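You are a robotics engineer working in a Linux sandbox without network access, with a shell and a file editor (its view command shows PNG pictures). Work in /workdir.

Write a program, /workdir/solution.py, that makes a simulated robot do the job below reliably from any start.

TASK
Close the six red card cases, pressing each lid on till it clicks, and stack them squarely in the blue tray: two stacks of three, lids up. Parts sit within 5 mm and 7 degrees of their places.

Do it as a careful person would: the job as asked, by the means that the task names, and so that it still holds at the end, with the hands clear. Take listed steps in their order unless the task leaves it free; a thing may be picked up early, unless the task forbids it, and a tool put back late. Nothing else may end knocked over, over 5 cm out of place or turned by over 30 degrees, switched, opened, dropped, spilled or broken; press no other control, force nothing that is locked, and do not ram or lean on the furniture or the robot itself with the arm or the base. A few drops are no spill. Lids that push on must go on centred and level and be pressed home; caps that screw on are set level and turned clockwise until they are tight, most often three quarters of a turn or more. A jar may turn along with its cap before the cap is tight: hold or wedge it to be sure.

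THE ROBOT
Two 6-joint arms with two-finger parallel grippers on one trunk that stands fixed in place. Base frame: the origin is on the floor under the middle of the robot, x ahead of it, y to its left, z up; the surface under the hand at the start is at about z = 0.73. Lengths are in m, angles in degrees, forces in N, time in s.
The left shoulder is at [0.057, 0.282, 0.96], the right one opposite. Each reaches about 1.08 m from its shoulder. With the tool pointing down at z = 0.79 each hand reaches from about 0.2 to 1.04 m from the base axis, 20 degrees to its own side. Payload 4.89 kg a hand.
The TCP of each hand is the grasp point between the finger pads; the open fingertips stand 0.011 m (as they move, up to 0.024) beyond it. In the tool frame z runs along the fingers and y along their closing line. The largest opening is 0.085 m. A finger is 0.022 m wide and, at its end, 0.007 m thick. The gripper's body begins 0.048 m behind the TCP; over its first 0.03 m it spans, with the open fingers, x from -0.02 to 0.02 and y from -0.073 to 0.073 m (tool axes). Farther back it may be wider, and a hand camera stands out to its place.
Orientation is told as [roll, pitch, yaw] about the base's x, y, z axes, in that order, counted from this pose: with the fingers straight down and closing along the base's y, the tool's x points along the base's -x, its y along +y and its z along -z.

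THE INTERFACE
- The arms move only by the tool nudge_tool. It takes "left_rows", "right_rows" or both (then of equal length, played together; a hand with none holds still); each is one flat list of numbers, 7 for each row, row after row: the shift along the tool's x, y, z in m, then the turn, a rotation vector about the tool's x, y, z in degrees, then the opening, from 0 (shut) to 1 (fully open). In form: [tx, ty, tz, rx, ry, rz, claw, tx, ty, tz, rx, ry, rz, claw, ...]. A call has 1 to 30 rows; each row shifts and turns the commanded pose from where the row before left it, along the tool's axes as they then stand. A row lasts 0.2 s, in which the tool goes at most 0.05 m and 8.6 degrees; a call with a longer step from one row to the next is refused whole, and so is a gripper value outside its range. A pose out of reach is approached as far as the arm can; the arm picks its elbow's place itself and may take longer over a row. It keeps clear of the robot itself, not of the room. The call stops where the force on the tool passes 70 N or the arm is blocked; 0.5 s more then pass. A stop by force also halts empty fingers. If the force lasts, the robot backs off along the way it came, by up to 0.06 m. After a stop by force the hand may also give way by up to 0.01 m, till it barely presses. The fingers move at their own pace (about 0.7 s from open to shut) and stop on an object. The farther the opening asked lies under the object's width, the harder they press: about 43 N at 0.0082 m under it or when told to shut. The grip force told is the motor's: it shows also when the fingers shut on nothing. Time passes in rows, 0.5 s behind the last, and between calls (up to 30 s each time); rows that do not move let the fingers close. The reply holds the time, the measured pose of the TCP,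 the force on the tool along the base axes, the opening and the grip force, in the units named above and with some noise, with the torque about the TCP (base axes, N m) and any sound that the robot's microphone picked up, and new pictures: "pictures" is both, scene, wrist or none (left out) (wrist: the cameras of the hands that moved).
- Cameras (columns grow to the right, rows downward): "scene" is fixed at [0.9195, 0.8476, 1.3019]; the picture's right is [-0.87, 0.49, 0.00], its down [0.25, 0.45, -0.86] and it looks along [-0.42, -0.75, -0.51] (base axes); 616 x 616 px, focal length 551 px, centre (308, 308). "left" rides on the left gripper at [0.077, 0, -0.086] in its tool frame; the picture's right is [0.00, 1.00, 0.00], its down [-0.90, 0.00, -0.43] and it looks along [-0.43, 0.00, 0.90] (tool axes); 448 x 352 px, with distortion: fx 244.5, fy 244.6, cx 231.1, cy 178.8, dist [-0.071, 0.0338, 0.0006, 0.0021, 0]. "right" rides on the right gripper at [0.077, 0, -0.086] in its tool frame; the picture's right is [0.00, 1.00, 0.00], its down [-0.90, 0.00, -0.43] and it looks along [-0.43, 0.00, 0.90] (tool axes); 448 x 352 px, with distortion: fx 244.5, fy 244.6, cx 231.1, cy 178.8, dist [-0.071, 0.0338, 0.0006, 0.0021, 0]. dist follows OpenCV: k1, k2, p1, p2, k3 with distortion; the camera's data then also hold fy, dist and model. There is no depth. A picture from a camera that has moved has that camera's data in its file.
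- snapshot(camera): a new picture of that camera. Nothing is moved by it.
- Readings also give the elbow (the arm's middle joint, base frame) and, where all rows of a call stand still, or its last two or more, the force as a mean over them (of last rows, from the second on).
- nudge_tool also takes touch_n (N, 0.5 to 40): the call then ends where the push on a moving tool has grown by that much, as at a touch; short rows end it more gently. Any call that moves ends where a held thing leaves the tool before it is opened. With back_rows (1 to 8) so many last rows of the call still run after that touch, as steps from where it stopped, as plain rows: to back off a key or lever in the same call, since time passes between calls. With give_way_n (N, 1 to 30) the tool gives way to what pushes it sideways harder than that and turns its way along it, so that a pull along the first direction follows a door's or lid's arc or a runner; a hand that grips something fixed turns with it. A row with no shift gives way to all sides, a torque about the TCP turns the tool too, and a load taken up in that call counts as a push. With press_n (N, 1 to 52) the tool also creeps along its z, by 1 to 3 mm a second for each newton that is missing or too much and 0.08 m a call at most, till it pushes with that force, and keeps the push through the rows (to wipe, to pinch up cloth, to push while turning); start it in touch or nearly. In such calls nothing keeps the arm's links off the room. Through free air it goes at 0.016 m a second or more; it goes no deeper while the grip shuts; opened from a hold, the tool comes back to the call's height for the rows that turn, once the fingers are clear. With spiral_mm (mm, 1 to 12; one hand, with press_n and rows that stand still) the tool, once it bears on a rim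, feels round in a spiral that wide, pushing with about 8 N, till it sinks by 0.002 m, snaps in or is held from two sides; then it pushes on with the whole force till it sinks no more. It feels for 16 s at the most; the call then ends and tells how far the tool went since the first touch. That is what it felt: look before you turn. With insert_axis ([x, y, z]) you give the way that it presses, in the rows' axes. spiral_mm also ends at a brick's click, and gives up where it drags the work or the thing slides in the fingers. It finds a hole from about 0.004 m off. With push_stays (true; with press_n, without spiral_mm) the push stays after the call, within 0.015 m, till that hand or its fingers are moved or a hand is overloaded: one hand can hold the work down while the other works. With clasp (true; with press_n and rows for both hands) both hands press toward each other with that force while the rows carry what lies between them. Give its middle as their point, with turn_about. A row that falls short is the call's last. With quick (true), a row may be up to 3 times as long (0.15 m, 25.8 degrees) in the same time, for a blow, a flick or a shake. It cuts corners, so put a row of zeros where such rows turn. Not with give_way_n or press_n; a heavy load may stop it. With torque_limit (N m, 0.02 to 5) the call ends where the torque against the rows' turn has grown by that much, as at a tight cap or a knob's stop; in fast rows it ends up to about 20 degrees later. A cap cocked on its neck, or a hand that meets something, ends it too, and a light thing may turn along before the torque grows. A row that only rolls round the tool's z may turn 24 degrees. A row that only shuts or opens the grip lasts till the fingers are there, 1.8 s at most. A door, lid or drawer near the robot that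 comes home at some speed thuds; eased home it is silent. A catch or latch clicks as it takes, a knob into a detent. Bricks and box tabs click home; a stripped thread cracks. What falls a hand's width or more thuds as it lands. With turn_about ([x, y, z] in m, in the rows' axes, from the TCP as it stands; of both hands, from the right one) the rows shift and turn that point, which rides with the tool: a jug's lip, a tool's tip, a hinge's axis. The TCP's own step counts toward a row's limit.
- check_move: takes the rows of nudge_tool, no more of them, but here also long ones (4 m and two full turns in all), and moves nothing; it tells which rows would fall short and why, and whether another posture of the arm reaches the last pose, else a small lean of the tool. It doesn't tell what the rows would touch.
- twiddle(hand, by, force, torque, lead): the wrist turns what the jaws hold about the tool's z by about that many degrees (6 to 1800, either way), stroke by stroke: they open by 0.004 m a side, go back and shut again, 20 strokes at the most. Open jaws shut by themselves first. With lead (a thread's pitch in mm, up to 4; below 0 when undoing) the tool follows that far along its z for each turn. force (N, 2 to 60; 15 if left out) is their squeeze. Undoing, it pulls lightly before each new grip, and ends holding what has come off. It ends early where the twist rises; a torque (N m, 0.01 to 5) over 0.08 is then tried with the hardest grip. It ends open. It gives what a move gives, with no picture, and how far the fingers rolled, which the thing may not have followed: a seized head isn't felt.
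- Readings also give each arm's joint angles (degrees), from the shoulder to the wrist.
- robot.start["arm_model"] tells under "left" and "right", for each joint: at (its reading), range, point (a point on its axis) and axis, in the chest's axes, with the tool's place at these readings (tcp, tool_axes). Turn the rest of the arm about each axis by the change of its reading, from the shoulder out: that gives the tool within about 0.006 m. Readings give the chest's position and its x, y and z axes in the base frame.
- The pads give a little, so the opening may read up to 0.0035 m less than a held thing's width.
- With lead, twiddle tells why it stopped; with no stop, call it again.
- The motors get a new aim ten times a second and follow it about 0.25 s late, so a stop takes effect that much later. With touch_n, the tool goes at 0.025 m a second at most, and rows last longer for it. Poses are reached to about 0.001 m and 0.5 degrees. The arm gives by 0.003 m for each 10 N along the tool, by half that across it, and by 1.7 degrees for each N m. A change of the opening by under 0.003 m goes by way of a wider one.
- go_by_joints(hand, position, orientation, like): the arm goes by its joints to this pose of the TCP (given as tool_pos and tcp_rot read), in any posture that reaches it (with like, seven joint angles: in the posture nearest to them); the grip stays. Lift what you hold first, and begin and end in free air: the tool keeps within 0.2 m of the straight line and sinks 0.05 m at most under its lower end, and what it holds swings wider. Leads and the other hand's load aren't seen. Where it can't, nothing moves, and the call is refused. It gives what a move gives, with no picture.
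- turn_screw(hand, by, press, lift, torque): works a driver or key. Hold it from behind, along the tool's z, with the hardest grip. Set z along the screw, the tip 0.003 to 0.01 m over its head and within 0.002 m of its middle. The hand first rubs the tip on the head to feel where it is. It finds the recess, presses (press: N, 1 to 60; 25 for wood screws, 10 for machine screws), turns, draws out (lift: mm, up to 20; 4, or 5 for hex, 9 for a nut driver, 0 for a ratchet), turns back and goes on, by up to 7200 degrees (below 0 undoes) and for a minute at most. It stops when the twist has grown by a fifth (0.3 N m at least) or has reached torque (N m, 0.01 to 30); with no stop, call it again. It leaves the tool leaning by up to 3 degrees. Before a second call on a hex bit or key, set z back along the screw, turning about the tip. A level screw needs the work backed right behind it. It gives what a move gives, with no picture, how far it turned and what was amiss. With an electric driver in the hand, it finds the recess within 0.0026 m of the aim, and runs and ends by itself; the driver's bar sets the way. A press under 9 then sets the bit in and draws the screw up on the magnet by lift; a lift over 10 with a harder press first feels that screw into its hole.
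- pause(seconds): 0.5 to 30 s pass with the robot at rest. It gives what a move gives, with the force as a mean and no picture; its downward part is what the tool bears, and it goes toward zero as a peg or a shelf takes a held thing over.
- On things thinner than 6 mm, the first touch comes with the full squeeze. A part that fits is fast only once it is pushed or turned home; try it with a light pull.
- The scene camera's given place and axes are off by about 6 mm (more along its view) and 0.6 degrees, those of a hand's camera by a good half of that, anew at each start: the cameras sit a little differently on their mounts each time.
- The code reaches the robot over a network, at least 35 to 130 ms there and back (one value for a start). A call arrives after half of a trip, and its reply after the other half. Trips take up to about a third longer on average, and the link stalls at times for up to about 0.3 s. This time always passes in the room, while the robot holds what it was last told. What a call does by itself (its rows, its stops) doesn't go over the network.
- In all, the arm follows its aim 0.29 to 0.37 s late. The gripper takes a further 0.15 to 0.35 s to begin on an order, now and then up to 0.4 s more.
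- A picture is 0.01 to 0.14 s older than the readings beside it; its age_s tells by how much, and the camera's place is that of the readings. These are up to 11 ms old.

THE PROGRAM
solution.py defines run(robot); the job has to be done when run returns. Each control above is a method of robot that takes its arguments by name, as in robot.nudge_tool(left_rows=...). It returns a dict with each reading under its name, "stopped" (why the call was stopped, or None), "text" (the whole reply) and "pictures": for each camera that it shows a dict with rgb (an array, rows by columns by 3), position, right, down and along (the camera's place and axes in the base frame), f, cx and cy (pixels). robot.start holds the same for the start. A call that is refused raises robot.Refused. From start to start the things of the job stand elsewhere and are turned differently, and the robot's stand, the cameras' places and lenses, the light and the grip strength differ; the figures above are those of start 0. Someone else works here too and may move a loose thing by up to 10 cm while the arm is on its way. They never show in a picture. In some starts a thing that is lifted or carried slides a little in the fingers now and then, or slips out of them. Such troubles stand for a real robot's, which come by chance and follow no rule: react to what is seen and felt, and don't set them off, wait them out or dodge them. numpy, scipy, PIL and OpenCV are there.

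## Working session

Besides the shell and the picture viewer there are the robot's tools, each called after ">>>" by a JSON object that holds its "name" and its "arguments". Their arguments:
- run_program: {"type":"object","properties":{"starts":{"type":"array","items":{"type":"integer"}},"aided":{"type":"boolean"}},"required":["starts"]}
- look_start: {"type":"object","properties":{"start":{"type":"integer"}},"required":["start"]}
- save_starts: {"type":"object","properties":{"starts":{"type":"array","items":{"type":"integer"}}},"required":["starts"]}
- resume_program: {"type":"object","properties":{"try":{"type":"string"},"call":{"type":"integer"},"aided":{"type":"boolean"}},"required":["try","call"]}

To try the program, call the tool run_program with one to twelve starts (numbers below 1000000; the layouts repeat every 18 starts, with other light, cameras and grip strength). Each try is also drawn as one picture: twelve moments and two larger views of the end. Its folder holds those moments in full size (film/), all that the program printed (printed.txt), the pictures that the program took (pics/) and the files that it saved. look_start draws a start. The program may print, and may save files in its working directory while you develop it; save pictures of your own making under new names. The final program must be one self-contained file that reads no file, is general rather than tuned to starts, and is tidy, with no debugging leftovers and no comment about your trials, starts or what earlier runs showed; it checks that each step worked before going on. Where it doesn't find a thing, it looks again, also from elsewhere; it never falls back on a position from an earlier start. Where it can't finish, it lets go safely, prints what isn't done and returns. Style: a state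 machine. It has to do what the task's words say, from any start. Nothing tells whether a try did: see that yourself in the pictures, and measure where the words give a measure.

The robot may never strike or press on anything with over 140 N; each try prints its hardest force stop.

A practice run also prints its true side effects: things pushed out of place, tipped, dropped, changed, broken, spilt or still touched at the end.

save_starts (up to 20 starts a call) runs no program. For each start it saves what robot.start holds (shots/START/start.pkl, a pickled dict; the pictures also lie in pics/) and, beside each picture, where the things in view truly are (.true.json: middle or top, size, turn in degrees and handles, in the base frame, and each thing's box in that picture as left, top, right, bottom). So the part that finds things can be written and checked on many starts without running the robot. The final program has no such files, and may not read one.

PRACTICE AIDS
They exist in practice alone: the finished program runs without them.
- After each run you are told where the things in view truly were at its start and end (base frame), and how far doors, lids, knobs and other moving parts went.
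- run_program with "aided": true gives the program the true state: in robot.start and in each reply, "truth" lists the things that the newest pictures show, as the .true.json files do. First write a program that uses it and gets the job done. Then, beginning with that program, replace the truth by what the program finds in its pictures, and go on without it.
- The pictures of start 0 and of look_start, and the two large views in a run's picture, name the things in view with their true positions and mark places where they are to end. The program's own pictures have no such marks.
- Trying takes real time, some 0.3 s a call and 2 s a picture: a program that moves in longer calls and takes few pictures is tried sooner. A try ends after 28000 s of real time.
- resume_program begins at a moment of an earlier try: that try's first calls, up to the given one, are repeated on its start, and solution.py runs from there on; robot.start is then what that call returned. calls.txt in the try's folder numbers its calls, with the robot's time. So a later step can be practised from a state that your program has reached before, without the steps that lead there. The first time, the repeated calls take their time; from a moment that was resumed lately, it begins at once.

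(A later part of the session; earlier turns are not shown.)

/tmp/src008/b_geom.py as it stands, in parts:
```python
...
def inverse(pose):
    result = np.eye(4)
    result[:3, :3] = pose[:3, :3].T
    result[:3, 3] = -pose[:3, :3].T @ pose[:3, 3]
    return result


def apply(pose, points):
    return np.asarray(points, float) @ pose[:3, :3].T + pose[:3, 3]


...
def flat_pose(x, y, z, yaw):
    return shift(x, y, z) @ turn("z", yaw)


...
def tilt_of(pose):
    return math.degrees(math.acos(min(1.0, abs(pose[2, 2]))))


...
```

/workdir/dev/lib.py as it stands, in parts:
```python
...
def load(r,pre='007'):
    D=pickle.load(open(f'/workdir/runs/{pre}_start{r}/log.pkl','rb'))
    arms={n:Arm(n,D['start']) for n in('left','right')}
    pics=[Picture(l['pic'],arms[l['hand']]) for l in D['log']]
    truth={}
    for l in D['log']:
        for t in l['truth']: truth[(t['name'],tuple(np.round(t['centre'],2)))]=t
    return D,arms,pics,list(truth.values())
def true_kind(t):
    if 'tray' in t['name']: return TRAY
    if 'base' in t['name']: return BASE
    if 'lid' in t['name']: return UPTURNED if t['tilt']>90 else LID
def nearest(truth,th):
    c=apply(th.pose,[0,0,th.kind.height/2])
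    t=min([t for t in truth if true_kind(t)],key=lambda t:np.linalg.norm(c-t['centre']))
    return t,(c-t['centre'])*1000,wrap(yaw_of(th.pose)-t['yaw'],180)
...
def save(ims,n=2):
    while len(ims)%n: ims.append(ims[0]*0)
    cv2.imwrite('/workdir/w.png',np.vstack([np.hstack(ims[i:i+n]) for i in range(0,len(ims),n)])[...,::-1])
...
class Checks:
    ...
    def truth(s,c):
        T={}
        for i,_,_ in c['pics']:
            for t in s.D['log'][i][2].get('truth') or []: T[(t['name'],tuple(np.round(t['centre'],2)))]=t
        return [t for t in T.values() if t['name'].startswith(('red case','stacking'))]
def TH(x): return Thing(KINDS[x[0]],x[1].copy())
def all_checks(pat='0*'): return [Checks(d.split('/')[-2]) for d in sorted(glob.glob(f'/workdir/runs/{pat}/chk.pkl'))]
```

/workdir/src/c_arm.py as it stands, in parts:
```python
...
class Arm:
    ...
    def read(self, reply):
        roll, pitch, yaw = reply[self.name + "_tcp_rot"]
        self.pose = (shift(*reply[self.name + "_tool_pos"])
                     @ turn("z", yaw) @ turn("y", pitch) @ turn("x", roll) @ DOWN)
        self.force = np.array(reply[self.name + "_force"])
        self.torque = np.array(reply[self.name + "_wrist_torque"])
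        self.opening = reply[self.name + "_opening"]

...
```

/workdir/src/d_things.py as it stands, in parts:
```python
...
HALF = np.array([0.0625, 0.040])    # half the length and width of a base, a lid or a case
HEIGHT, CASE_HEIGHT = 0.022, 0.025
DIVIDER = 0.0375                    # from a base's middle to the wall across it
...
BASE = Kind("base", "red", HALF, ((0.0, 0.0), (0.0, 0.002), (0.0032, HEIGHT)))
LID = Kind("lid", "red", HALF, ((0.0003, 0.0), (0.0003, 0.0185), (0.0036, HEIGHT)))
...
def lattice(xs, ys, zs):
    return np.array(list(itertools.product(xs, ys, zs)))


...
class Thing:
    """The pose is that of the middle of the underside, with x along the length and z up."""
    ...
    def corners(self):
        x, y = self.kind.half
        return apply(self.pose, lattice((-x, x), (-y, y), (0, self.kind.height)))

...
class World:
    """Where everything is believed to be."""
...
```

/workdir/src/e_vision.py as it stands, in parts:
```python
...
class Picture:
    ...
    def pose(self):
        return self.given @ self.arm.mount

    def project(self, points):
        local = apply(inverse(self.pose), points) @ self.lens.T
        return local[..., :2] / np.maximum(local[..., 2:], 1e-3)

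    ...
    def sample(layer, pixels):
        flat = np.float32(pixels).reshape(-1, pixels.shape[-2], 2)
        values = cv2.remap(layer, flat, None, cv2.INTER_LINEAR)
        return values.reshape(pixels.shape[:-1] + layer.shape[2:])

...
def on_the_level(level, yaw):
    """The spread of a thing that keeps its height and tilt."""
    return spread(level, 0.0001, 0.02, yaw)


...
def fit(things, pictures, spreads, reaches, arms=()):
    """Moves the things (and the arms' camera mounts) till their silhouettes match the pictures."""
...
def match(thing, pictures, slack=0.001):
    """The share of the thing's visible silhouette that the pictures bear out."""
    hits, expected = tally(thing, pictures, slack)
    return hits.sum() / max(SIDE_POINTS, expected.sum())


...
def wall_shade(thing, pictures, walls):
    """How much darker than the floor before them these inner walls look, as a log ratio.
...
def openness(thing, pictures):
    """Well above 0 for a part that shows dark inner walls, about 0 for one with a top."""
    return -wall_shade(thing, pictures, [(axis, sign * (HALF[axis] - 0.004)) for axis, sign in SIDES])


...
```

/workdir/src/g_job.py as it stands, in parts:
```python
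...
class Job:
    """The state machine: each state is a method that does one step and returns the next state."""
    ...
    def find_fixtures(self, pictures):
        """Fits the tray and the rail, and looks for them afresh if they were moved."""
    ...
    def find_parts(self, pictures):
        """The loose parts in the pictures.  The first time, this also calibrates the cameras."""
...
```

```bash
cd /workdir && cat dev/fake.py; cat dev/rec*.py 2>/dev/null | head -60
```

```text
exec(open('/workdir/dev/lib.py').read())
import json,time
np.set_printoptions(precision=3,suppress=True,linewidth=160)
def layout(s):
    T={}
    for c in('scene','left','right'):
        for t in json.load(open(f'/workdir/shots/{s}/pics/000_{c}.true.json'))['things']: T[(t['name'],tuple(t['centre']))]=t
    import os
    if os.path.exists('/workdir/dev/layouts.pkl'):
        L=pickle.load(open('/workdir/dev/layouts.pkl','rb'))
        if s in L: return L[s]
    return list(T.values())
class Fake:
    class Refused(Exception): pass
    def __init__(s,n,seed=0,trouble=0.0,move=None):
        s.start=pickle.load(open(f'/workdir/shots/{n%18}/start.pkl','rb')); s.rng=np.random.default_rng(seed); s.trouble=trouble
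        T=layout(n%18); s.t=0; s.calls=0; s.pics=0; s.notes=[]
        b=[t for t in T if 'board' in t['name']][0]
        M=np.eye(4) if move is None else shift(*move[:2])@shift(*b['centre'][:2])@turn('z',move[2])@shift(*-np.array(b['centre'][:2]))
        B=M@flat_pose(*b['centre'][:2],BOARD_Z,b['yaw']); s.w=World(Thing(TRAY,B@shift(y=.04)),Thing(RAIL,B@shift(y=.166)))
        for t in T:
            if 'case' in t['name']:
                k=true_kind(t); tilt=abs(wrap(t['tilt'],180)); P=M@flat_pose(*t['centre'],t['yaw'])
                if tilt:
                    loc=apply(inverse(s.w.board),P[:3,3])[:2]; ax=np.argmax(np.abs(loc)-BOARD_HALF); d=s.w.board[:3,ax]*np.sign(loc[ax])
                    R=spin(np.radians(tilt)*np.cross([0,0,1],d)); P[:3,:3]=R[:3,:3]@P[:3,:3]
                s.w.parts.append(Thing(k,P@shift(z=-.011)))
        s.arms={h:Arm(h,s.start) for h in('left','right')}
        for a in s.arms.values():
            a.held=None; a.true_mount=shift(*s.rng.normal(0,.003,3))@spin(s.rng.normal(0,.005,3)); a.f=np.zeros(3); a.tq=np.zeros(3)
    def note(s,m): s.notes.append(m)
    def support(s,part):
        top=BOARD_Z if s.w.overhang(part.pose[:3,3])<0 else TABLE_Z; rim=None
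        pts=apply(part.pose,lattice(np.linspace(-.062,.062,9),np.linspace(-.0395,.0395,7),[0]))
        loc=apply(inverse(s.w.tray.pose),pts)
        if ((abs(loc[:,0])<.106)&(abs(loc[:,1])<.0705)).any():
            top=BOARD_Z+(.0057 if ((abs(abs(loc[:,0])-.058)<.043)&(abs(loc[:,1])<.0655)).all() else .014)
        for o in s.w.parts:
            if o is part or any(a.held and a.held[0] is o for a in s.arms.values()) or o.pose[2,3]>part.pose[2,3]+.001: continue
            loc=apply(inverse(o.pose),pts)
            if (np.abs(loc[:,:2])<HALF).all(1).any():
                z=o.pose[2,3]+o.kind.height
                if part.kind is LID and o.kind is BASE:
                    off=apply(inverse(o.pose),part.pose[:3,3])[:2]
                    if tilt_of(part.pose)>1 and np.abs(off).max()<.007: s.hooked=o
                    if getattr(s,'hooked',None) is o:
                        if np.abs(off).max()>.009: s.hooked=None
                        if tilt_of(part.pose)<1 and loc[:,2].min()<.022: o.pose=o.pose@shift(*(off-np.clip(off,-.0009,.0009)))
                        z=o.pose[2,3]+.004; rim=o
                if z>top: top=z
        return top,rim
    def nudge_tool(s,touch_n=None,**rows):
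        s.calls+=1; stopped=None; heard=''
        R={h[:-5]:np.array(v).reshape(-1,7) for h,v in rows.items()}
        assert len({len(v) for v in R.values()})==1
        for v in R.values():
            assert len(v)<=30 and np.linalg.norm(v[:,:3],axis=1).max()<=.05 and np.linalg.norm(v[:,3:6],axis=1).max()<=8.6 and 0<=v[:,6].min()<=v[:,6].max()<=1,v
        for i in range(len(v)):
            s.t+=.2
            for h,v in R.items():
                a=s.arms[h]; r=v[i]; sub=10 if touch_n else 2
                for k in range(sub):
                    if k==0: P0=a.aim
                    a.aim=P0@shift(*r[:3]*(k+1)/sub)@spin(np.radians(r[3:6])*(k+1)/sub); a.pose=a.aim; a.f=np.zeros(3); a.tq=np.zeros(3); pen=0
                    if a.held:
                        part,rel=a.held; part.pose=a.pose@rel
                        if part.kind in(LID,UPTURNED) and part.pose[2,2]<-0.0:
                            part.kind=LID if part.kind is UPTURNED else UPTURNED
                            for o in s.arms.values():
                                if o.held and o.held[0] is part: o.held=(part,o.held[1]@TURN_OVER)
                            part.pose=part.pose@TURN_OVER
                        top,base=s.support(part); pen=top-part.pose[2,3]
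                        if pen>0.0002 and tilt_of(part.pose)<20:
                            a.pose=raised(a.aim,pen); part.pose=raised(part.pose,pen); a.f[2]=pen/.0003
                            for o in s.w.of(BASE):
                                if apart(o.pose,part.pose)<.01: c=o.pose[:3,3]-part.pose[:3,3]; c[2]=0; c=c/(np.linalg.norm(c)+1e-9)*.05; a.tq=np.cross(c,a.f)
                            if base is not None and pen>.0025:
                                heard='heard: snap'; s.w.parts.remove(base); part.kind=CASE; part.pose=raised(part.pose,base.pose[2,3]-part.pose[2,3]); a.held=(part,inverse(a.pose)@part.pose)
                            if pen>.008: s.note(f'RAM {pen:.3f}')
                    if touch_n and not a.held and a.opening>.084 and abs(apply(P0,r[:3])[2]-P0[2,3])<.001:
                        for o in s.w.parts:
                            q=apply(inverse(o.pose),apply(a.pose,[[0,-.0425,.011],[0,.0425,.011]])); w=.0368 if o.kind is BASE else .0395
                            if abs(q[:,0]).max()<.01 and abs(q[:,1].mean())<.01 and q[:,2].max()<.0215: o.pose=o.pose@shift(y=min(0,q[:,1].max()-w)+max(0,q[:,1].min()+w)); s.drawn=o
                    else: s.drawn=None
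                    keep=s.w.parts; s.w.parts=[p for p in keep if not (p.kind is BASE and apart(p.pose,a.pose)<.012) and p is not s.drawn and not any(o.held and o.held[0] is p for o in s.arms.values())]; hit=s.w.blocked(apply(a.pose,gripper_points(max(a.opening,.002),a.opening)),-.0003,s.pinched(a)).any(); s.w.parts=keep
                    if hit and not touch_n: s.note(f'COLLISION {h} {a.pose[:3,3]}')
                    if touch_n and (hit or a.f[2]>touch_n): stopped='the force on the tool changed by as much as was asked'; a.aim=a.pose; break
                lo,hi=a.low.copy(),a.high.copy(); a.low=lo-[4,4,8,4,8,4]; a.high=hi+[4,4,4,4,8,4]
                if a.joints(a.pose) is None: s.note(f'SHORT {h} {a.pose[:3,3]}')
                a.low,a.high=lo,hi
                s.fingers(a,r[6]*.085)
                if a.held and np.linalg.norm(r[:3])>.02 and s.rng.random()<s.trouble*.02:
                    part,rel=a.held
                    if s.rng.random()<.5: a.held=(part,rel@shift(s.rng.normal(0,.005))); s.note('slide')
                    else: a.held=None; a.opening=0; s.settle(part); s.note('slip'); stopped=f'({h} hand): it left the tool'
            if len(R)==2 or True:
                L,Rr=s.arms.values()
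                d=np.linalg.norm(apply(L.pose,gripper_points(.085))[:,None]-apply(Rr.pose,gripper_points(.085))[None],axis=2).min() if np.linalg.norm(L.pose[:3,3]-Rr.pose[:3,3])<.35 else 1
                if d<.006: s.note(f'HANDS {d:.3f}')
            if stopped: break
        if s.rng.random()<s.trouble*.01:
            loose=[p for p in s.w.parts if p.lies_flat]
            if loose:
                p=loose[s.rng.integers(len(loose))]; sp=[q for q in s.w.free_spots(p) if .02<apart(q,p.pose)<.1]
                if sp and not any(np.linalg.norm(a.pose[:3,3]-p.pose[:3,3])<.15 for a in s.arms.values()): p.pose=sp[s.rng.integers(len(sp))]; s.note('moved')
        s.t+=.75
        rep=dict(stopped=stopped,text=heard,time=round(s.t,1))
        for h,a in s.arms.items():
            rep[h+'_tool_pos']=a.pose[:3,3]; rep[h+'_tcp_rot']=Rotation.from_matrix((a.pose@DOWN)[:3,:3]).as_euler('xyz',degrees=True)
            rep[h+'_force']=a.f; rep[h+'_wrist_torque']=a.tq; rep[h+'_opening']=a.opening
        return rep
    def pinched(s,a):
        for p in s.w.parts:
            loc=apply(inverse(p.pose),a.pose[:3,3])
            if a.opening<.03 and p.kind in(BASE,UPTURNED) and (np.abs(loc[:2])<HALF+.02).all() and loc[2]<.07: return p
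    def settle(s,part):
        part.pose=flat_pose(*part.pose[:3,3],yaw_of(part.pose)); top,_=s.support(part)
        if part.pose[2,3]-top>.004: s.note(f'DROP {part.pose[2,3]-top:.3f}')
        part.pose[2,3]=top
    def fingers(s,a,want):
        if a.held:
            if want>a.opening:
                part=a.held[0]; a.held=None; a.opening=want
                if not any(o.held and o.held[0] is part for o in s.arms.values()): s.settle(part)
            return
        if want<a.opening-.001 and want<.001:
            tip=apply(a.pose,[0,0,.01])
            for p in s.w.parts:
                loc=apply(inverse(p.pose),tip); rel=inverse(a.pose)@p.pose
                if not -.005<loc[2]<p.kind.height+.002: continue
                if a.opening>.08 and abs(loc[0])<.06 and abs(loc[1])<.003 and abs(rel[1,1])>.99:
                    if abs(rel[1,3])>.002 or abs(rel[1,0])>.03: s.note(f'OFF {rel[1,3]:.4f} {rel[1,0]:.3f}')
                    rel=spin(np.cross(rel[:3,1],[0,np.sign(rel[1,1]),0]))@rel; rel[1,3]=0; a.held=(p,rel); a.opening=.0798; return
                if a.opening<.03 and p.kind in(BASE,UPTURNED) and abs(np.max(np.abs(loc[:2])-HALF)+.003)<.006: a.held=(p,rel); a.opening=.001; return
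        a.opening=want
    def snapshot(s,camera):
        s.pics+=1; a=s.arms[camera]; C=np.eye(4); al=np.array([-.43,0,.9]); al/=np.linalg.norm(al)
        C[:3,:3]=np.column_stack([[0,1,0],np.cross(al,[0,1,0]),al]); C[:3,3]=.077,0,-.086; G=a.pose@C; W=inverse(G@a.true_mount); eye=(G@a.true_mount)[:3,3]
        Z=2; im=np.full((352*Z,448*Z,3),(100,130,110),np.uint8)
        def pr(P):
            Q=apply(W,P)
            if (Q[:,2]<.01).all(): return None
            if (Q[:,2]<.01).any():
                Q=np.array([q for q in Q if q[2]>=.01]+[p+(q-p)*(.01-p[2])/(q[2]-p[2]) for p in Q for q in Q if p[2]<.01<q[2]])
            return cv2.convexHull(np.float32((Q[:,:2]/Q[:,2:]*244.5+[231.1,178.8])*Z-.5))
        def fill(h,c,clip=None):
            if h is None: return
            if clip is not None:
                ar,h=cv2.intersectConvexConvex(h,clip)
                if h is None: return
            cv2.fillConvexPoly(im,np.int32(np.round(h*16)),c,cv2.LINE_8,4)
        def rect(th,ins,z): x,y=th.kind.half-ins-.0001; return apply(th.pose,lattice((-x,x),(-y,y),[z]))
        fill(pr(rect(Thing(BOARD,s.w.board),0,0)),(140,140,140)); fill(pr(s.w.rail.corners()),(170,140,90)); fill(pr(s.w.tray.corners()),(90,130,200))
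        for th in sorted(s.w.parts,key=lambda t:(round(t.pose[2,3],2),-np.linalg.norm(t.pose[:3,3]-eye))):
            if apply(inverse(th.pose),eye)[2]<0 and th.kind in(LID,UPTURNED): th=Thing(LID if th.kind is UPTURNED else UPTURNED,th.pose@TURN_OVER)
            fill(pr(np.vstack([rect(th,*p) for p in th.kind.profile])),(70,8,8))
            if th.kind in(LID,CASE): fill(pr(rect(th,*th.kind.profile[-1])),(190,45,45))
            else:
                rim=pr(rect(th,.004,HEIGHT))
                if rim is None: continue
                fill(pr(rect(th,.004,.002)),(180,40,40),rim)
                if th.kind is BASE: fill(pr(apply(th.pose,lattice((DIVIDER-.0005,DIVIDER+.0005),(-.036,.036),(.002,.022)))),(50,5,5),rim)
        im=cv2.resize(im,(448,352),interpolation=cv2.INTER_AREA)
        return dict(pictures={camera:dict(rgb=im,position=G[:3,3],right=G[:3,0],down=G[:3,1],along=G[:3,2],f=244.5,cx=231.1,cy=178.8)})
    def result(s):
        ok=0
        for pk in(0,1):
            for l in range(3):
                P=s.w.place(pk,l); ok+=any(p.kind is CASE and np.linalg.norm(p.pose[:3,3]-P[:3,3])<.003 for p in s.w.parts)
        return ok
def trial(n,verbose=False,**kw):
    global MAX_TROUBLES,MAX_STEPS
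    MAX_STEPS=120 if not kw.get('trouble') else 260
    MAX_TROUBLES=5 if not kw.get('trouble') else 30
    f=Fake(n,**kw)
    if len(f.w.parts)!=12: print(n,'incomplete layout',len(f.w.parts)); return
    seq=[]; t0=time.time(); job=Job(f)
    orig=job.straddle
    def pick(*args):
        e=job.errand; g=e.grasp
        seq.append(f"{e.then.name[0] if e.then is not State.SLIDE else 'D'}{e.arm.name[0]}{e.part.kind.name[0] if e.then in (State.MOVE,State.SLIDE) else ''}{int(round(tilt_of(g.pose))) or ''}{'w' if g.width<.01 else ''}")
        if verbose: print(seq[-1],e.part.pose[:3,3],round(e.cost,1),e.goal if np.ndim(e.goal)==0 else e.goal[:3,3])
        return orig(*args)
    job.straddle=pick; job.run()
    print(n,'OK' if f.result()==6 else 'FAIL',f'{f.t:.0f}s calls {f.calls} pics {f.pics} cpu {time.time()-t0:.0f}',' '.join(seq),f.notes[:6],flush=True)
    return f,job
if __name__=='__main__':
    for n in sys.argv[1:]: trial(int(n),len(sys.argv)==2)


import pickle as _pickle, traceback as _tb
class _Rec:
    def __init__(s, r): s.r=r; s.start=r.start; s.Refused=r.Refused; s.log=[]; s.state=''
    def __getattr__(s, name):
        def call(**kw):
            try: rep=getattr(s.r,name)(**kw)
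            except s.r.Refused as e:
                s.log.append((name,kw,str(e))); raise
            keep=dict(rep); keep['pictures']={c:dict(p,rgb=cv2.imencode('.png',p['rgb'])[1]) for c,p in (rep.get('pictures') or {}).items()}
            s.log.append((name,kw,keep)); return rep
        return call
def run(robot):
    rec=_Rec(robot)
    try: Job(rec).run()
    except Exception: print(_tb.format_exc()[-900:])
    finally: _pickle.dump(dict(start=robot.start,log=rec.log),open('rec.pkl','wb'))
```

```bash
cd /workdir && ls -la runs/011_start55 runs/011_start67 runs/010_start55; cat runs/010_start*/printed.txt; cat runs/011_start*/printed.txt
```

```text
runs/010_start55:
total 36252
drwxr-xr-x  4 agent agent     4096 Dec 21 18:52 .
drwxr-xr-x 26 agent agent     4096 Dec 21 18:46 ..
-rw-r--r--  1 agent agent     7404 Jan  1  1970 calls.txt
-rw-r--r--  1 agent agent  4902119 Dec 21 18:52 chk.pkl
-rw-r--r--  1 agent agent   483936 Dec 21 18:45 ctx.pkl
drwxr-xr-x  2 agent agent     4096 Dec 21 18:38 film
-rw-r--r--  1 agent agent  1264024 Jan  1  1970 film.png
drwxr-xr-x  2 agent agent    12288 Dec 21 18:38 pics
-rw-r--r--  1 agent agent      358 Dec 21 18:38 printed.txt
-rw-r--r--  1 agent agent 30354230 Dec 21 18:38 rec.pkl
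-rw-r--r--  1 agent agent    69789 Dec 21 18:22 solution.py

runs/011_start55:
total 1208
drwxr-xr-x  4 agent agent    4096 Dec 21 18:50 .
drwxr-xr-x 26 agent agent    4096 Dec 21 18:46 ..
-rw-r--r--  1 agent agent    3821 Jan  1  1970 calls.txt
drwxr-xr-x  2 agent agent    4096 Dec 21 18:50 film
-rw-r--r--  1 agent agent 1172772 Jan  1  1970 film.png
-rw-r--r--  1 agent agent   35062 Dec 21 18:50 noise.pkl
drwxr-xr-x  2 agent agent    4096 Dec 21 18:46 pics
-rw-r--r--  1 agent agent       0 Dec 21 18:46 printed.txt
-rw-r--r--  1 agent agent     918 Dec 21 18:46 solution.py

runs/011_start67:
total 1128
drwxr-xr-x  4 agent agent    4096 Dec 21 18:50 .
drwxr-xr-x 26 agent agent    4096 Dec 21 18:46 ..
-rw-r--r--  1 agent agent    3818 Jan  1  1970 calls.txt
drwxr-xr-x  2 agent agent    4096 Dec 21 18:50 film
-rw-r--r--  1 agent agent 1093034 Jan  1  1970 film.png
-rw-r--r--  1 agent agent   35062 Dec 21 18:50 noise.pkl
drwxr-xr-x  2 agent agent    4096 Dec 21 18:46 pics
-rw-r--r--  1 agent agent       0 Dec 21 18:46 printed.txt
-rw-r--r--  1 agent agent     918 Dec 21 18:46 solution.py
PICK: the fingers did not close on the base
SURVEY: the parts that show do not add up to six cases
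PICK: the fingers did not close on the base
PICK: the fingers did not close on the base
PICK: the fingers did not close on the base
PICK: the fingers did not close on the base
Not done: 6 cases are not stacked, and 2 of them are not closed.
SLIDE: the upturned lid is not where it was
PICK: the lid is not where it was
PICK: the base is not where it was
PICK: the fingers did not close on the base
SURVEY: the parts that show do not add up to six cases
CLOSE: the base is not where it was
FINISH: the lid slipped out of the left hand
Not done: 6 cases are not stacked, and 1 of them are not closed.
SLIDE: the lid does not slide
SURVEY: the parts that show do not add up to six cases
SURVEY: the parts that show do not add up to six cases
SURVEY: the parts that show do not add up to six cases
SLIDE: the base is not where it was
SURVEY: the parts that show do not add up to six cases
Not done: 6 cases are not stacked, and 7 of them are not closed.
SLIDE: the upturned lid is not where it was
SLIDE: the base does not slide
SURVEY: the parts that show do not add up to six cases
PICK: the upturned lid is not where it was
CLOSE: the lid is not where the hand took it
CLOSE: the base is not where it was
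Not done: 6 cases are not stacked, and 5 of them are not closed.
```

```bash
cd /workdir && ls runs/010*/chk.pkl && cat > dev/b2.py <<'EOF'
# survey benchmark on recorded find_fixtures records
exec(open('/workdir/dev/lib.py').read())
np.set_printoptions(precision=1,suppress=True,linewidth=200)
class NoLink:
    def __init__(s,start): s.start=start
def survey_on(C,c):
    job=Job(NoLink(C.D['start'])); C.arms={a.name:a for a in job.robot.arms}
    pics=C.pics(c)
    job.world=World(TH(c['fixtures'][0]),TH(c['fixtures'][1])); job.calibrated=c['calibrated']
    job.world.parts=[TH(p) for p in c['parts']]
    job.find_fixtures(pics)
    parts=job.find_parts(pics)
    return job,pics,parts
if __name__=='__main__':
  for C in all_checks(sys.argv[1]):
    for c in C.all:
        if c['what']!='find_fixtures': continue
        if len(sys.argv)>2 and c['pics'][-1][0] not in map(int,sys.argv[2:]): continue
        job,pics,parts=survey_on(C,c); T=C.truth(c)
        print(C.run,c['pics'][-1][0],len(pics),'cal',c['calibrated'],'found',len(parts),'truth',len(T)-1,{k:sum(p.kind.name==k for p in parts) for k in('base','lid','upturned lid')})
        for p in parts:
            t,e,y=nearest(T,p); k=true_kind(t)
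            bad=(k is not p.kind and not (k is BASE and p.kind is LID and 0)) or np.abs(e).max()>2.5 or abs(y)>1.5 or match(p,pics)<.5
            if bad: print('    ',p.kind.name,p.pose[:3,3]*1000,'tilt',round(tilt_of(p.pose),1),'| true',t['name'],t['tilt'],e,round(y,1),'match',round(match(p,pics),2),'open',round(openness(p,pics),2),'div',round(-min(wall_shade(p,pics,[(0,s*DIVIDER)]) for s in(-1,1)),2))
        for t in T:
            if 'case' in t['name'] and min(np.linalg.norm(np.array(t['centre'][:2])-p.pose[:2,3]) for p in parts)>.01: print('    MISSED',t['name'],t['centre'],t['tilt'])
EOF
export OMP_NUM_THREADS=1; (python3 dev/b2.py '010_start5*' > /tmp/a.txt &  python3 dev/b2.py '010_start6*' > /tmp/b.txt; wait); cat /tmp/a.txt /tmp/b.txt
```

```text
runs/010_start54/chk.pkl
runs/010_start55/chk.pkl
runs/010_start64/chk.pkl
runs/010_start67/chk.pkl
010_start54 23 14 cal False found 12 truth 12 {'base': 6, 'lid': 4, 'upturned lid': 2}
010_start54 152 14 cal True found 9 truth 12 {'base': 2, 'lid': 6, 'upturned lid': 1}
     upturned lid [ 557.8 -425.7  735.9] tilt 2.7 | true red case base 0 [-1.4 -1.2 -6.1] 0.6 match 0.91 open 1.2 div 0.33
     lid [ 703.1 -199.4  742.1] tilt 0.0 | true red case base 0 [ 0.1 -1.4  0.1] -0.0 match 0.94 open 0.05 div 0.05
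     lid [703.4 367.9 742. ] tilt 0.0 | true red case base 0 [0.4 0.9 0. ] -0.2 match 0.9 open 0.04 div 0.06
     lid [ 804.1 -356.8  742.1] tilt 0.0 | true red case base 0 [ 0.1 -0.8  0.1] -0.2 match 0.92 open 0.03 div 0.02
010_start54 175 14 cal True found 9 truth 12 {'base': 3, 'lid': 6, 'upturned lid': 0}
     lid [703.3 367.8 742.1] tilt 0.0 | true red case base 0 [0.3 0.8 0.1] -0.2 match 0.93 open 0.07 div 0.04
     lid [ 703.1 -199.7  742.1] tilt 0.0 | true red case base 0 [ 0.1 -1.7  0.1] -0.0 match 0.98 open 0.07 div 0.0
     lid [ 804.1 -357.1  742. ] tilt 0.0 | true red case base 0 [ 0.1 -1.1  0. ] -0.2 match 0.95 open 0.01 div 0.01
010_start54 204 14 cal True found 9 truth 12 {'base': 3, 'lid': 6, 'upturned lid': 0}
     lid [703.2 367.8 742.1] tilt 0.0 | true red case base 0 [0.2 0.8 0.1] -0.1 match 0.9 open 0.05 div 0.01
     lid [ 703.  -199.6  742.1] tilt 0.0 | true red case base 0 [ 0.  -1.6  0.1] 0.0 match 0.95 open 0.06 div 0.07
     lid [ 804. -357.  742.] tilt 0.0 | true red case base 0 [-0. -1.  0.] -0.1 match 0.93 open 0.04 div 0.01
010_start54 259 14 cal True found 8 truth 12 {'base': 2, 'lid': 6, 'upturned lid': 0}
     lid [592.9 123.  742.1] tilt 0.0 | true red case base 0 [-0.1  0.   0.1] -0.5 match 0.86 open 0.09 div -0.01
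     base [ 558.3 -426.7  734.3] tilt 2.0 | true red case base 0 [-0.7 -1.3 -7.7] -0.2 match 0.44 open 0.99 div 0.5
     lid [ 703.2 -199.7  742.1] tilt 0.0 | true red case base 0 [ 0.2 -1.7  0.1] 0.0 match 0.95 open 0.06 div 0.02
     lid [703.3 367.5 742.1] tilt 0.0 | true red case base 0 [0.3 0.5 0.1] -0.2 match 0.98 open 0.05 div -0.0
     lid [ 804.2 -357.   742. ] tilt 0.0 | true red case base 0 [ 0.2 -1.   0. ] -0.1 match 0.98 open 0.01 div 0.01
010_start54 289 14 cal True found 8 truth 12 {'base': 2, 'lid': 6, 'upturned lid': 0}
     lid [592.7 123.  742.1] tilt 0.0 | true red case base 0 [-0.3 -0.   0.1] -0.4 match 0.86 open 0.1 div 0.18
     lid [703.2 367.6 742.1] tilt 0.0 | true red case base 0 [0.2 0.6 0.1] -0.1 match 0.98 open 0.07 div 0.02
     lid [ 703.1 -199.7  742.1] tilt 0.0 | true red case base 0 [ 0.1 -1.7  0.1] -0.0 match 0.96 open 0.07 div 0.01
     lid [ 804.2 -357.1  742. ] tilt 0.0 | true red case base 0 [ 0.2 -1.1  0. ] -0.2 match 0.98 open 0.02 div 0.0
010_start55 23 14 cal False found 12 truth 12 {'base': 6, 'lid': 4, 'upturned lid': 2}
010_start55 62 14 cal True found 12 truth 12 {'base': 6, 'lid': 4, 'upturned lid': 2}
     base [ 782.  -341.   740.5] tilt 10.8 | true red case base 9 [ 3.   0.9 -0.7] 0.5 match 0.88 open 0.75 div 0.4
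     lid [770.5 -93.9 742. ] tilt 0.0 | true red case lid 0 [2.5 1.1 0. ] 0.1 match 0.97 open 0.01 div -0.02
010_start55 174 14 cal True found 10 truth 12 {'base': 4, 'lid': 6, 'upturned lid': 0}
     lid [ 539.9 -190.4  742.1] tilt 0.0 | true red case base 0 [1.9 0.6 0.1] 0.1 match 0.94 open 0.09 div 0.03
     lid [759.9 -93.4 742. ] tilt 0.0 | true red case lid 0 [2.9 0.6 0. ] 0.1 match 0.8 open -0.0 div -0.01
     lid [654.4 466.8 742.1] tilt 0.0 | true red case base 0 [0.4 0.8 0.1] -0.1 match 0.73 open 0.06 div -0.0
     base [ 782.5 -342.1  738.1] tilt 7.9 | true red case base 9 [ 3.8  0.4 -3. ] -0.2 match 0.86 open 0.75 div 0.4
010_start55 259 14 cal True found 7 truth 12 {'base': 1, 'lid': 6, 'upturned lid': 0}
     lid [ 539.7 -190.4  742.1] tilt 0.0 | true red case base 0 [1.7 0.6 0.1] 0.1 match 0.85 open 0.09 div 0.02
     lid [552.2 173.5 742.1] tilt 0.0 | true red case base 0 [1.2 0.5 0.1] 0.4 match 0.79 open 0.09 div 0.13
     lid [654.4 466.5 742.1] tilt 0.0 | true red case base 0 [0.4 0.5 0.1] 0.1 match 0.97 open 0.08 div 0.06
     lid [657.5 -98.1 742.1] tilt 0.0 | true red case base 0 [2.5 0.9 0.1] -0.2 match 0.92 open 0.07 div 0.07
     base [ 781.6 -341.3  740.9] tilt 10.8 | true red case base 9 [ 2.5  0.7 -0.3] 0.3 match 0.9 open 0.67 div 0.48
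     lid [757.  308.  742.1] tilt 0.0 | true red case base 0 [1.  1.  0.1] 0.2 match 0.8 open 0.02 div -0.03
010_start55 288 14 cal True found 7 truth 12 {'base': 0, 'lid': 6, 'upturned lid': 1}
     lid [ 540.9 -190.5  742.1] tilt 0.0 | true red case base 0 [1.9 0.5 0.1] -0.0 match 0.92 open 0.06 div 0.0
     lid [552.9 173.5 742.1] tilt 0.0 | true red case base 0 [0.9 0.5 0.1] 0.4 match 0.78 open 0.07 div 0.01
     lid [658.5 -97.9 742.1] tilt 0.0 | true red case base 0 [2.5 1.1 0.1] -0.2 match 0.93 open 0.06 div 0.04
     lid [654.8 466.6 742.1] tilt 0.0 | true red case base 0 [0.8 0.6 0.1] -0.1 match 0.94 open 0.05 div 0.02
     upturned lid [ 784.9 -340.8  739.4] tilt 9.6 | true red case base 9 [ 3.   0.3 -1.8] 0.5 match 0.54 open 0.77 div 0.29
     lid [757.6 308.  742. ] tilt 0.0 | true red case base 0 [1.6 1.  0. ] 0.2 match 0.84 open 0.03 div -0.0
010_start55 311 14 cal True found 7 truth 12 {'base': 1, 'lid': 6, 'upturned lid': 0}
     lid [ 540.7 -190.7  742.1] tilt 0.0 | true red case base 0 [1.7 0.3 0.1] 0.2 match 0.9 open 0.09 div 0.0
     lid [552.8 173.3 742.1] tilt 0.0 | true red case base 0 [0.8 0.3 0.1] 0.4 match 0.73 open 0.08 div 0.03
     lid [658.4 -97.8 742.1] tilt 0.0 | true red case base 0 [2.4 1.2 0.1] -0.2 match 0.93 open 0.08 div 0.05
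     lid [654.4 466.4 742.1] tilt 0.0 | true red case base 0 [0.4 0.4 0.1] 0.2 match 0.91 open 0.08 div 0.0
     base [ 784.7 -340.8  739.8] tilt 9.0 | true red case base 9 [ 2.7  0.5 -1.4] 0.4 match 0.83 open 0.74 div 0.46
     lid [757.5 308.  742.1] tilt 0.0 | true red case base 0 [1.5 1.  0.1] 0.1 match 0.85 open 0.01 div 0.0
010_start64 23 14 cal False found 12 truth 12 {'base': 6, 'lid': 4, 'upturned lid': 2}
     base [ 640.  -355.3  735.9] tilt 3.8 | true red case base 0 [ 0.   1.  -6.1] 0.7 match 0.42 open 1.28 div 0.91
     base [753.1 367.4 736.8] tilt 1.8 | true red case base 0 [ 0.4  0.6 -5.2] -0.2 match 0.51 open 0.79 div 0.6
010_start64 58 14 cal True found 12 truth 12 {'base': 5, 'lid': 4, 'upturned lid': 3}
     upturned lid [ 640.  -356.1  742. ] tilt 0.0 | true red case base 0 [-0.   0.9 -0. ] -0.1 match 0.47 open 1.36 div 0.26
010_start64 81 14 cal True found 12 truth 12 {'base': 7, 'lid': 4, 'upturned lid': 1}
     base [ 754.9 -357.1  742. ] tilt 0.0 | true red case lid 180 [ 1.9 -0.1  0. ] 0.2 match 0.52 open 0.72 div 0.51
010_start64 104 14 cal True found 12 truth 12 {'base': 5, 'lid': 4, 'upturned lid': 3}
     upturned lid [ 639.7 -356.   742. ] tilt 0.0 | true red case base 0 [-0.3  1.   0. ] -0.1 match 0.54 open 1.45 div 0.21
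010_start64 127 14 cal True found 12 truth 12 {'base': 6, 'lid': 4, 'upturned lid': 2}
010_start64 152 14 cal True found 12 truth 12 {'base': 7, 'lid': 4, 'upturned lid': 1}
     base [ 755.2 -356.8  742. ] tilt 0.0 | true red case lid 180 [2.2 0.2 0. ] 0.1 match 0.54 open 0.7 div 0.6
010_start67 23 14 cal False found 12 truth 12 {'base': 6, 'lid': 4, 'upturned lid': 2}
010_start67 60 14 cal True found 12 truth 12 {'base': 6, 'lid': 4, 'upturned lid': 2}
010_start67 88 14 cal True found 12 truth 12 {'base': 7, 'lid': 4, 'upturned lid': 1}
     base [ 753.2 -307.7  745.4] tilt 2.8 | true red case lid 180 [-0.2 -1.2  3.4] 0.9 match 0.61 open 0.79 div 0.55
010_start67 111 14 cal True found 12 truth 12 {'base': 6, 'lid': 4, 'upturned lid': 2}
010_start67 145 14 cal True found 12 truth 12 {'base': 6, 'lid': 4, 'upturned lid': 2}
010_start67 228 14 cal True found 11 truth 12 {'base': 5, 'lid': 6, 'upturned lid': 0}
     lid [ 854.7 -306.   742. ] tilt 0.0 | true red case base 0 [-0.3 -1.   0. ] -0.4 match 0.91 open 0.03 div -0.01
```

```bash
cd /workdir && cat > dev/b3.py <<'EOF'
exec(open('/workdir/dev/b2.py').read().split("if __name__")[0])
def crops(pics,th,n=6,size=240):
    out=[]
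    for p in pics:
        q=p.project(th.corners()); c=q.mean(0)
        if apply(inverse(p.pose),th.pose[:3,3])[2]<0.05: continue
        vis=p.sample(p.clear,p.project(apply(th.pose,lattice(np.linspace(-.06,.06,6),np.linspace(-.04,.04,4),[.01])))).mean()
        if vis<.6: continue
        r=max(np.ptp(q,axis=0))*.6; z=size/(2*r)
        M=np.array([[z,0,size/2-z*c[0]],[0,z,size/2-z*c[1]]])
        im=cv2.warpAffine(np.uint8(np.clip(255*(np.clip(p.rgb,0,255)/255)**0.6,0,255)),M,(size,size),flags=cv2.INTER_CUBIC)
        eye=apply(inverse(th.pose),p.pose[:3,3]); cv2.putText(im,f'{eye[0]:.2f} {eye[1]:.2f} {eye[2]:.2f}',(2,12),0,.4,(255,255,0))
        out.append((-r,im))
    out=[im for _,im in sorted(out,key=lambda x:x[0])][:n]
    return out+[np.zeros((size,size,3),np.uint8)]*(n-len(out))
if __name__=='__main__':
    ims=[]
    for spec in sys.argv[1:]:
        run,i,x,y=spec.split(','); C=Checks(run); c=[c for c in C.all if c['what']=='find_fixtures' and c['pics'][-1][0]==int(i)][0]
        job,pics,parts=survey_on(C,c); th=min(parts,key=lambda p:np.hypot(p.pose[0,3]-float(x),p.pose[1,3]-float(y)))
        ims+=crops(pics,th)
    save(ims,6)
EOF
OMP_NUM_THREADS=1 python3 dev/b3.py 010_start64,58,.64,-.356 010_start64,81,.755,-.357 010_start67,88,.753,-.307 010_start54,152,.558,-.426 010_start55,288,.785,-.341
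```

```text
(no output)
```

View /workdir/w.png

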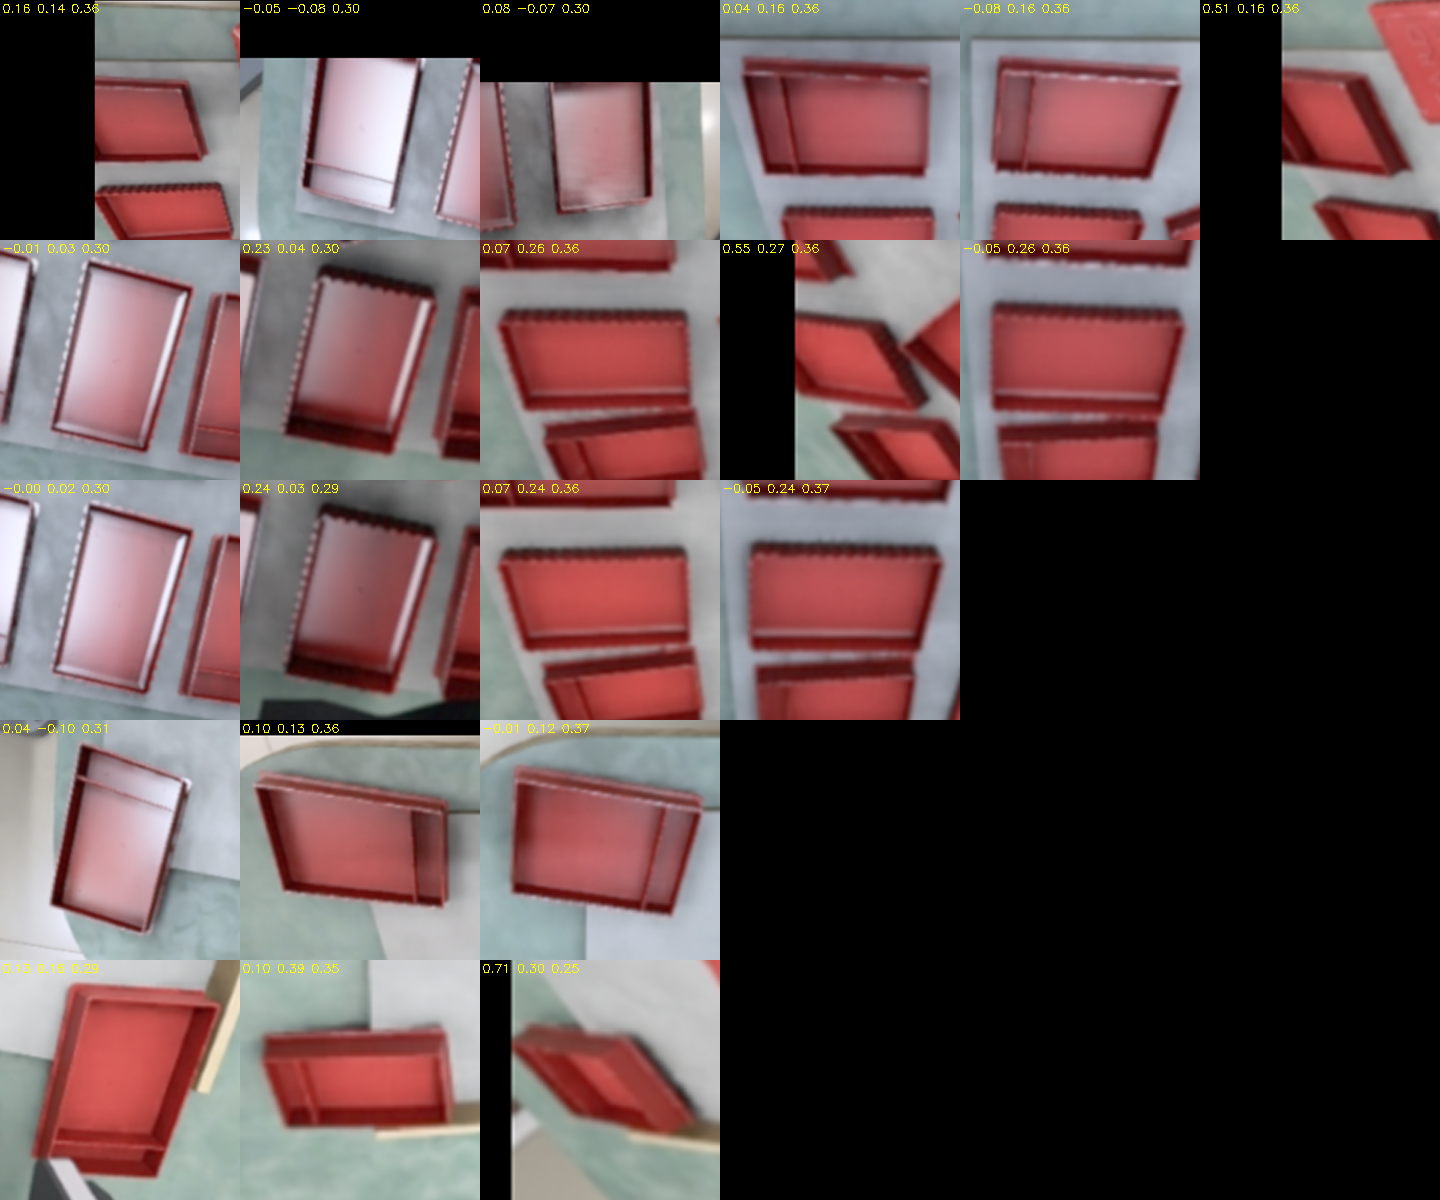

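```bash
cd /workdir && cat > dev/b4.py <<'EOF'
# cache fitted parts of all surveys
exec(open('/workdir/dev/b2.py').read().split("if __name__")[0])
out=[]
for C in all_checks(sys.argv[1]):
    for k,c in enumerate(C.all):
        if c['what']!='find_fixtures': continue
        job,pics,parts=survey_on(C,c); T=C.truth(c)
        out.append((C.run,k,{a.name:a.mount for a in job.robot.arms},[(p.kind.name,p.pose,true_kind(nearest(T,p)[0]).name) for p in parts]))
pickle.dump(out,open(sys.argv[2],'wb'))
EOF
export OMP_NUM_THREADS=1; (python3 dev/b4.py '010_start5*' /tmp/p1.pkl &  python3 dev/b4.py '010_start6*' /tmp/p2.pkl; wait)
cat > dev/b5.py <<'EOF'
exec(open('/workdir/dev/b2.py').read().split("if __name__")[0])
np.set_printoptions(precision=2,suppress=True,linewidth=200)
def divided(thing,pictures,detail=False):
    """How sharply a line runs across an open part's floor where a base has its divider."""
    scores, weights = np.zeros((2, 2)) + 1e-9
    det=[]
    for picture, end in itertools.product(pictures, (0, 1)):
        eye = apply(inverse(thing.pose), picture.pose[:3, 3])
        pixel = np.linalg.norm(eye) / picture.lens[0, 0]
        def cast(place): return place + (place - eye[:2]) * HEIGHT / (eye[2] - HEIGHT)
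        inner = HALF - 0.0065 - 2*pixel
        low, high = np.maximum(-inner, cast(-inner)), np.minimum(inner, cast(inner))
        foot = DIVIDER * (2 * end - 1)
        top = cast(foot)[0]
        first, last = max(low[0], min(foot, top) - 0.003-3 * pixel), min(high[0], max(foot, top) + 0.003+3 * pixel)
        if high[1]-low[1] < 0.02 or not any(first + 2*pixel < x < last - 2*pixel for x in (foot, top)):
            continue
        xs=np.arange(first, last, pixel/2)
        if len(xs)<9: continue
        pixels = picture.project(apply(thing.pose, lattice(xs, np.linspace(low[1], high[1], 15), [0.001]))).reshape(len(xs),15,2)
        visible = picture.sample(picture.clear, pixels).min(axis=0) > 0.9
        if visible.sum() < 8: continue
        light = np.log(picture.sample(picture.rgb, pixels).mean(axis=2) + 8)[:,visible]
        bend = np.abs(np.median(light[:-8] - 2 * light[4:-4] + light[8:], axis=1)).max()
        scores[end] += bend / pixel**2; weights[end] += 1/pixel**2
        det.append((end,round(pixel*1000,1),round(bend,2)))
    return ((scores/weights*(weights>1)).max(),det) if detail else (scores/weights*(weights>1)).max()
def data():
    CC={}
    for run,k,mounts,parts in pickle.load(open('/tmp/p1.pkl','rb'))+pickle.load(open('/tmp/p2.pkl','rb')):
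        if run not in CC: CC={run:Checks(run)}
        C=CC[run]; pics=C.pics(C.all[k])
        for n,a in C.arms.items(): a.mount=mounts[n]
        yield run+'_'+str(C.all[k]['pics'][-1][0]),pics,[(Thing(KINDS[a],p),t) for a,p,t in parts]
    for r in RUNS:
        D,arms,pics,truth=load(r); pics=pics[:8]
        parts=[Thing(true_kind(t),flat_pose(*t['centre'][:2],t['centre'][2]-.011,t['yaw'])) for t in truth if 'case' in t['name']]
        fit(parts,pics,[on_the_level(.001,1)]*len(parts),(.008,.004,.003),list(arms.values()))
        yield f'007_{r}',pics,[(p,p.kind.name) for p in parts]
if __name__=='__main__':
    S={'base':[],'upturned lid':[]}
    for name,pics,parts in data():
        for p,t in parts:
            if p.kind is LID: continue
            s,det=divided(p,pics,True); S[t].append((s,name,p.pose[:2,3],det))
    for t,L in S.items():
        L.sort(key=lambda x:x[0]); print(t,len(L),np.percentile([x[0] for x in L],[0,5,25,50,75,95,100]))
        for x in (L[:8] if t=='base' else L[-8:]): print('   ',round(x[0],2),*x[1:])
EOF
python3 dev/b5.py
```

```text
base 157 [0.01 0.4  0.56 0.76 1.09 1.64 2.83]
    0.01 007_21 [0.54 0.11] [(0, np.float64(1.6), np.float32(0.0)), (0, np.float64(1.7), np.float32(0.01)), (0, np.float64(2.0), np.float32(0.02))]
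    0.06 007_19 [0.53 0.16] [(0, np.float64(1.8), np.float32(0.19)), (0, np.float64(1.7), np.float32(0.0)), (0, np.float64(1.6), np.float32(0.0))]
    0.28 010_start55_23 [ 0.78 -0.34] [(1, np.float64(2.2), np.float32(0.02)), (0, np.float64(3.2), np.float32(0.12)), (1, np.float64(3.2), np.float32(0.11)), (0, np.float64(2.1), np.float32(0.34)), (1, np.float64(2.1), np.float32(0.05)), (1, np.float64(1.8), np.float32(0.01)), (1, np.float64(1.4), np.float32(0.04))]
    0.33 010_start55_288 [ 0.78 -0.34] [(1, np.float64(2.3), np.float32(0.01)), (0, np.float64(3.3), np.float32(0.13)), (1, np.float64(3.3), np.float32(0.1)), (0, np.float64(2.2), np.float32(0.41)), (1, np.float64(2.2), np.float32(0.09)), (1, np.float64(1.4), np.float32(0.03))]
    0.37 010_start55_174 [ 0.78 -0.34] [(0, np.float64(2.1), np.float32(0.42)), (0, np.float64(3.3), np.float32(0.13)), (1, np.float64(3.3), np.float32(0.06)), (0, np.float64(2.1), np.float32(0.41)), (1, np.float64(2.1), np.float32(0.04)), (1, np.float64(1.5), np.float32(0.02))]
    0.38 010_start55_311 [ 0.78 -0.34] [(0, np.float64(2.1), np.float32(0.44)), (0, np.float64(3.2), np.float32(0.15)), (1, np.float64(3.2), np.float32(0.09)), (0, np.float64(2.1), np.float32(0.42)), (1, np.float64(2.1), np.float32(0.04)), (1, np.float64(1.4), np.float32(0.04))]
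    0.4 010_start64_23 [ 0.87 -0.35] [(0, np.float64(2.1), np.float32(0.59)), (1, np.float64(2.1), np.float32(0.01)), (0, np.float64(2.1), np.float32(0.5)), (1, np.float64(2.1), np.float32(0.02)), (0, np.float64(3.0), np.float32(0.39)), (1, np.float64(3.0), np.float32(0.01)), (0, np.float64(2.1), np.float32(0.09)), (1, np.float64(2.1), np.float32(0.03)), (1, np.float64(1.4), np.float32(0.01)), (0, np.float64(1.6), np.float32(0.42)), (0, np.float64(1.3), np.float32(0.39)), (1, np.float64(1.3), np.float32(0.05))]
    0.4 010_start67_88 [ 0.85 -0.31] [(0, np.float64(2.1), np.float32(0.62)), (1, np.float64(2.1), np.float32(0.01)), (0, np.float64(2.1), np.float32(0.55)), (1, np.float64(2.1), np.float32(0.02)), (0, np.float64(3.0), np.float32(0.35)), (1, np.float64(3.0), np.float32(0.01)), (0, np.float64(2.1), np.float32(0.26)), (1, np.float64(2.1), np.float32(0.03)), (1, np.float64(1.4), np.float32(0.01)), (0, np.float64(1.6), np.float32(0.41)), (0, np.float64(1.4), np.float32(0.29)), (1, np.float64(1.4), np.float32(0.02))]
upturned lid 44 [0.02 0.02 0.02 0.03 0.04 0.1  0.14]
    0.05 010_start54_23 [ 0.7  -0.36] [(1, np.float64(1.9), np.float32(0.01)), (0, np.float64(1.8), np.float32(0.04)), (1, np.float64(1.8), np.float32(0.01)), (0, np.float64(2.8), np.float32(0.04)), (1, np.float64(2.8), np.float32(0.01)), (0, np.float64(1.8), np.float32(0.03)), (1, np.float64(1.8), np.float32(0.02)), (1, np.float64(1.3), np.float32(0.02)), (0, np.float64(1.5), np.float32(0.11)), (1, np.float64(1.5), np.float32(0.0)), (0, np.float64(1.3), np.float32(0.01)), (1, np.float64(1.3), np.float32(0.02))]
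    0.07 010_start54_23 [0.82 0.37] [(0, np.float64(2.1), np.float32(0.04)), (1, np.float64(2.1), np.float32(0.01)), (0, np.float64(3.0), np.float32(0.01)), (1, np.float64(3.0), np.float32(0.01)), (0, np.float64(2.1), np.float32(0.03)), (1, np.float64(2.1), np.float32(0.01)), (0, np.float64(2.2), np.float32(0.03)), (1, np.float64(2.2), np.float32(0.01)), (0, np.float64(1.9), np.float32(0.3)), (0, np.float64(1.4), np.float32(0.01)), (0, np.float64(1.4), np.float32(0.04)), (1, np.float64(1.4), np.float32(0.01))]
    0.07 007_24 [ 0.85 -0.31] [(0, np.float64(1.7), np.float32(0.01)), (1, np.float64(1.7), np.float32(0.05)), (0, np.float64(1.5), np.float32(0.01)), (1, np.float64(1.5), np.float32(0.07)), (0, np.float64(1.1), np.float32(0.02)), (0, np.float64(1.1), np.float32(0.01)), (1, np.float64(1.1), np.float32(0.08))]
    0.08 007_22 [ 0.7  -0.31] [(0, np.float64(1.8), np.float32(0.01)), (1, np.float64(1.8), np.float32(0.08)), (0, np.float64(1.5), np.float32(0.0)), (1, np.float64(1.5), np.float32(0.02)), (0, np.float64(1.1), np.float32(0.02)), (1, np.float64(1.1), np.float32(0.11)), (0, np.float64(1.1), np.float32(0.0)), (1, np.float64(1.1), np.float32(0.07))]
    0.09 007_23 [ 0.8  -0.36] [(0, np.float64(1.7), np.float32(0.01)), (1, np.float64(1.7), np.float32(0.1)), (0, np.float64(1.5), np.float32(0.0)), (1, np.float64(1.5), np.float32(0.06)), (0, np.float64(1.1), np.float32(0.01)), (0, np.float64(1.1), np.float32(0.0)), (1, np.float64(1.1), np.float32(0.11))]
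    0.1 007_18 [ 0.7  -0.36] [(0, np.float64(1.7), np.float32(0.0)), (1, np.float64(1.7), np.float32(0.11)), (0, np.float64(1.5), np.float32(0.0)), (1, np.float64(1.5), np.float32(0.05)), (0, np.float64(1.1), np.float32(0.01)), (1, np.float64(1.1), np.float32(0.14)), (0, np.float64(1.1), np.float32(0.01)), (1, np.float64(1.1), np.float32(0.09))]
    0.12 007_21 [ 0.65 -0.26] [(0, np.float64(1.9), np.float32(0.0)), (1, np.float64(1.9), np.float32(0.12)), (0, np.float64(1.6), np.float32(0.01)), (1, np.float64(1.6), np.float32(0.1)), (0, np.float64(1.1), np.float32(0.01)), (0, np.float64(1.2), np.float32(0.02)), (1, np.float64(1.2), np.float32(0.12))]
    0.14 007_19 [ 0.65 -0.26] [(0, np.float64(1.8), np.float32(0.0)), (1, np.float64(1.8), np.float32(0.17)), (0, np.float64(1.5), np.float32(0.0)), (1, np.float64(1.5), np.float32(0.08)), (0, np.float64(1.1), np.float32(0.03)), (0, np.float64(1.1), np.float32(0.01)), (1, np.float64(1.1), np.float32(0.15))]
```

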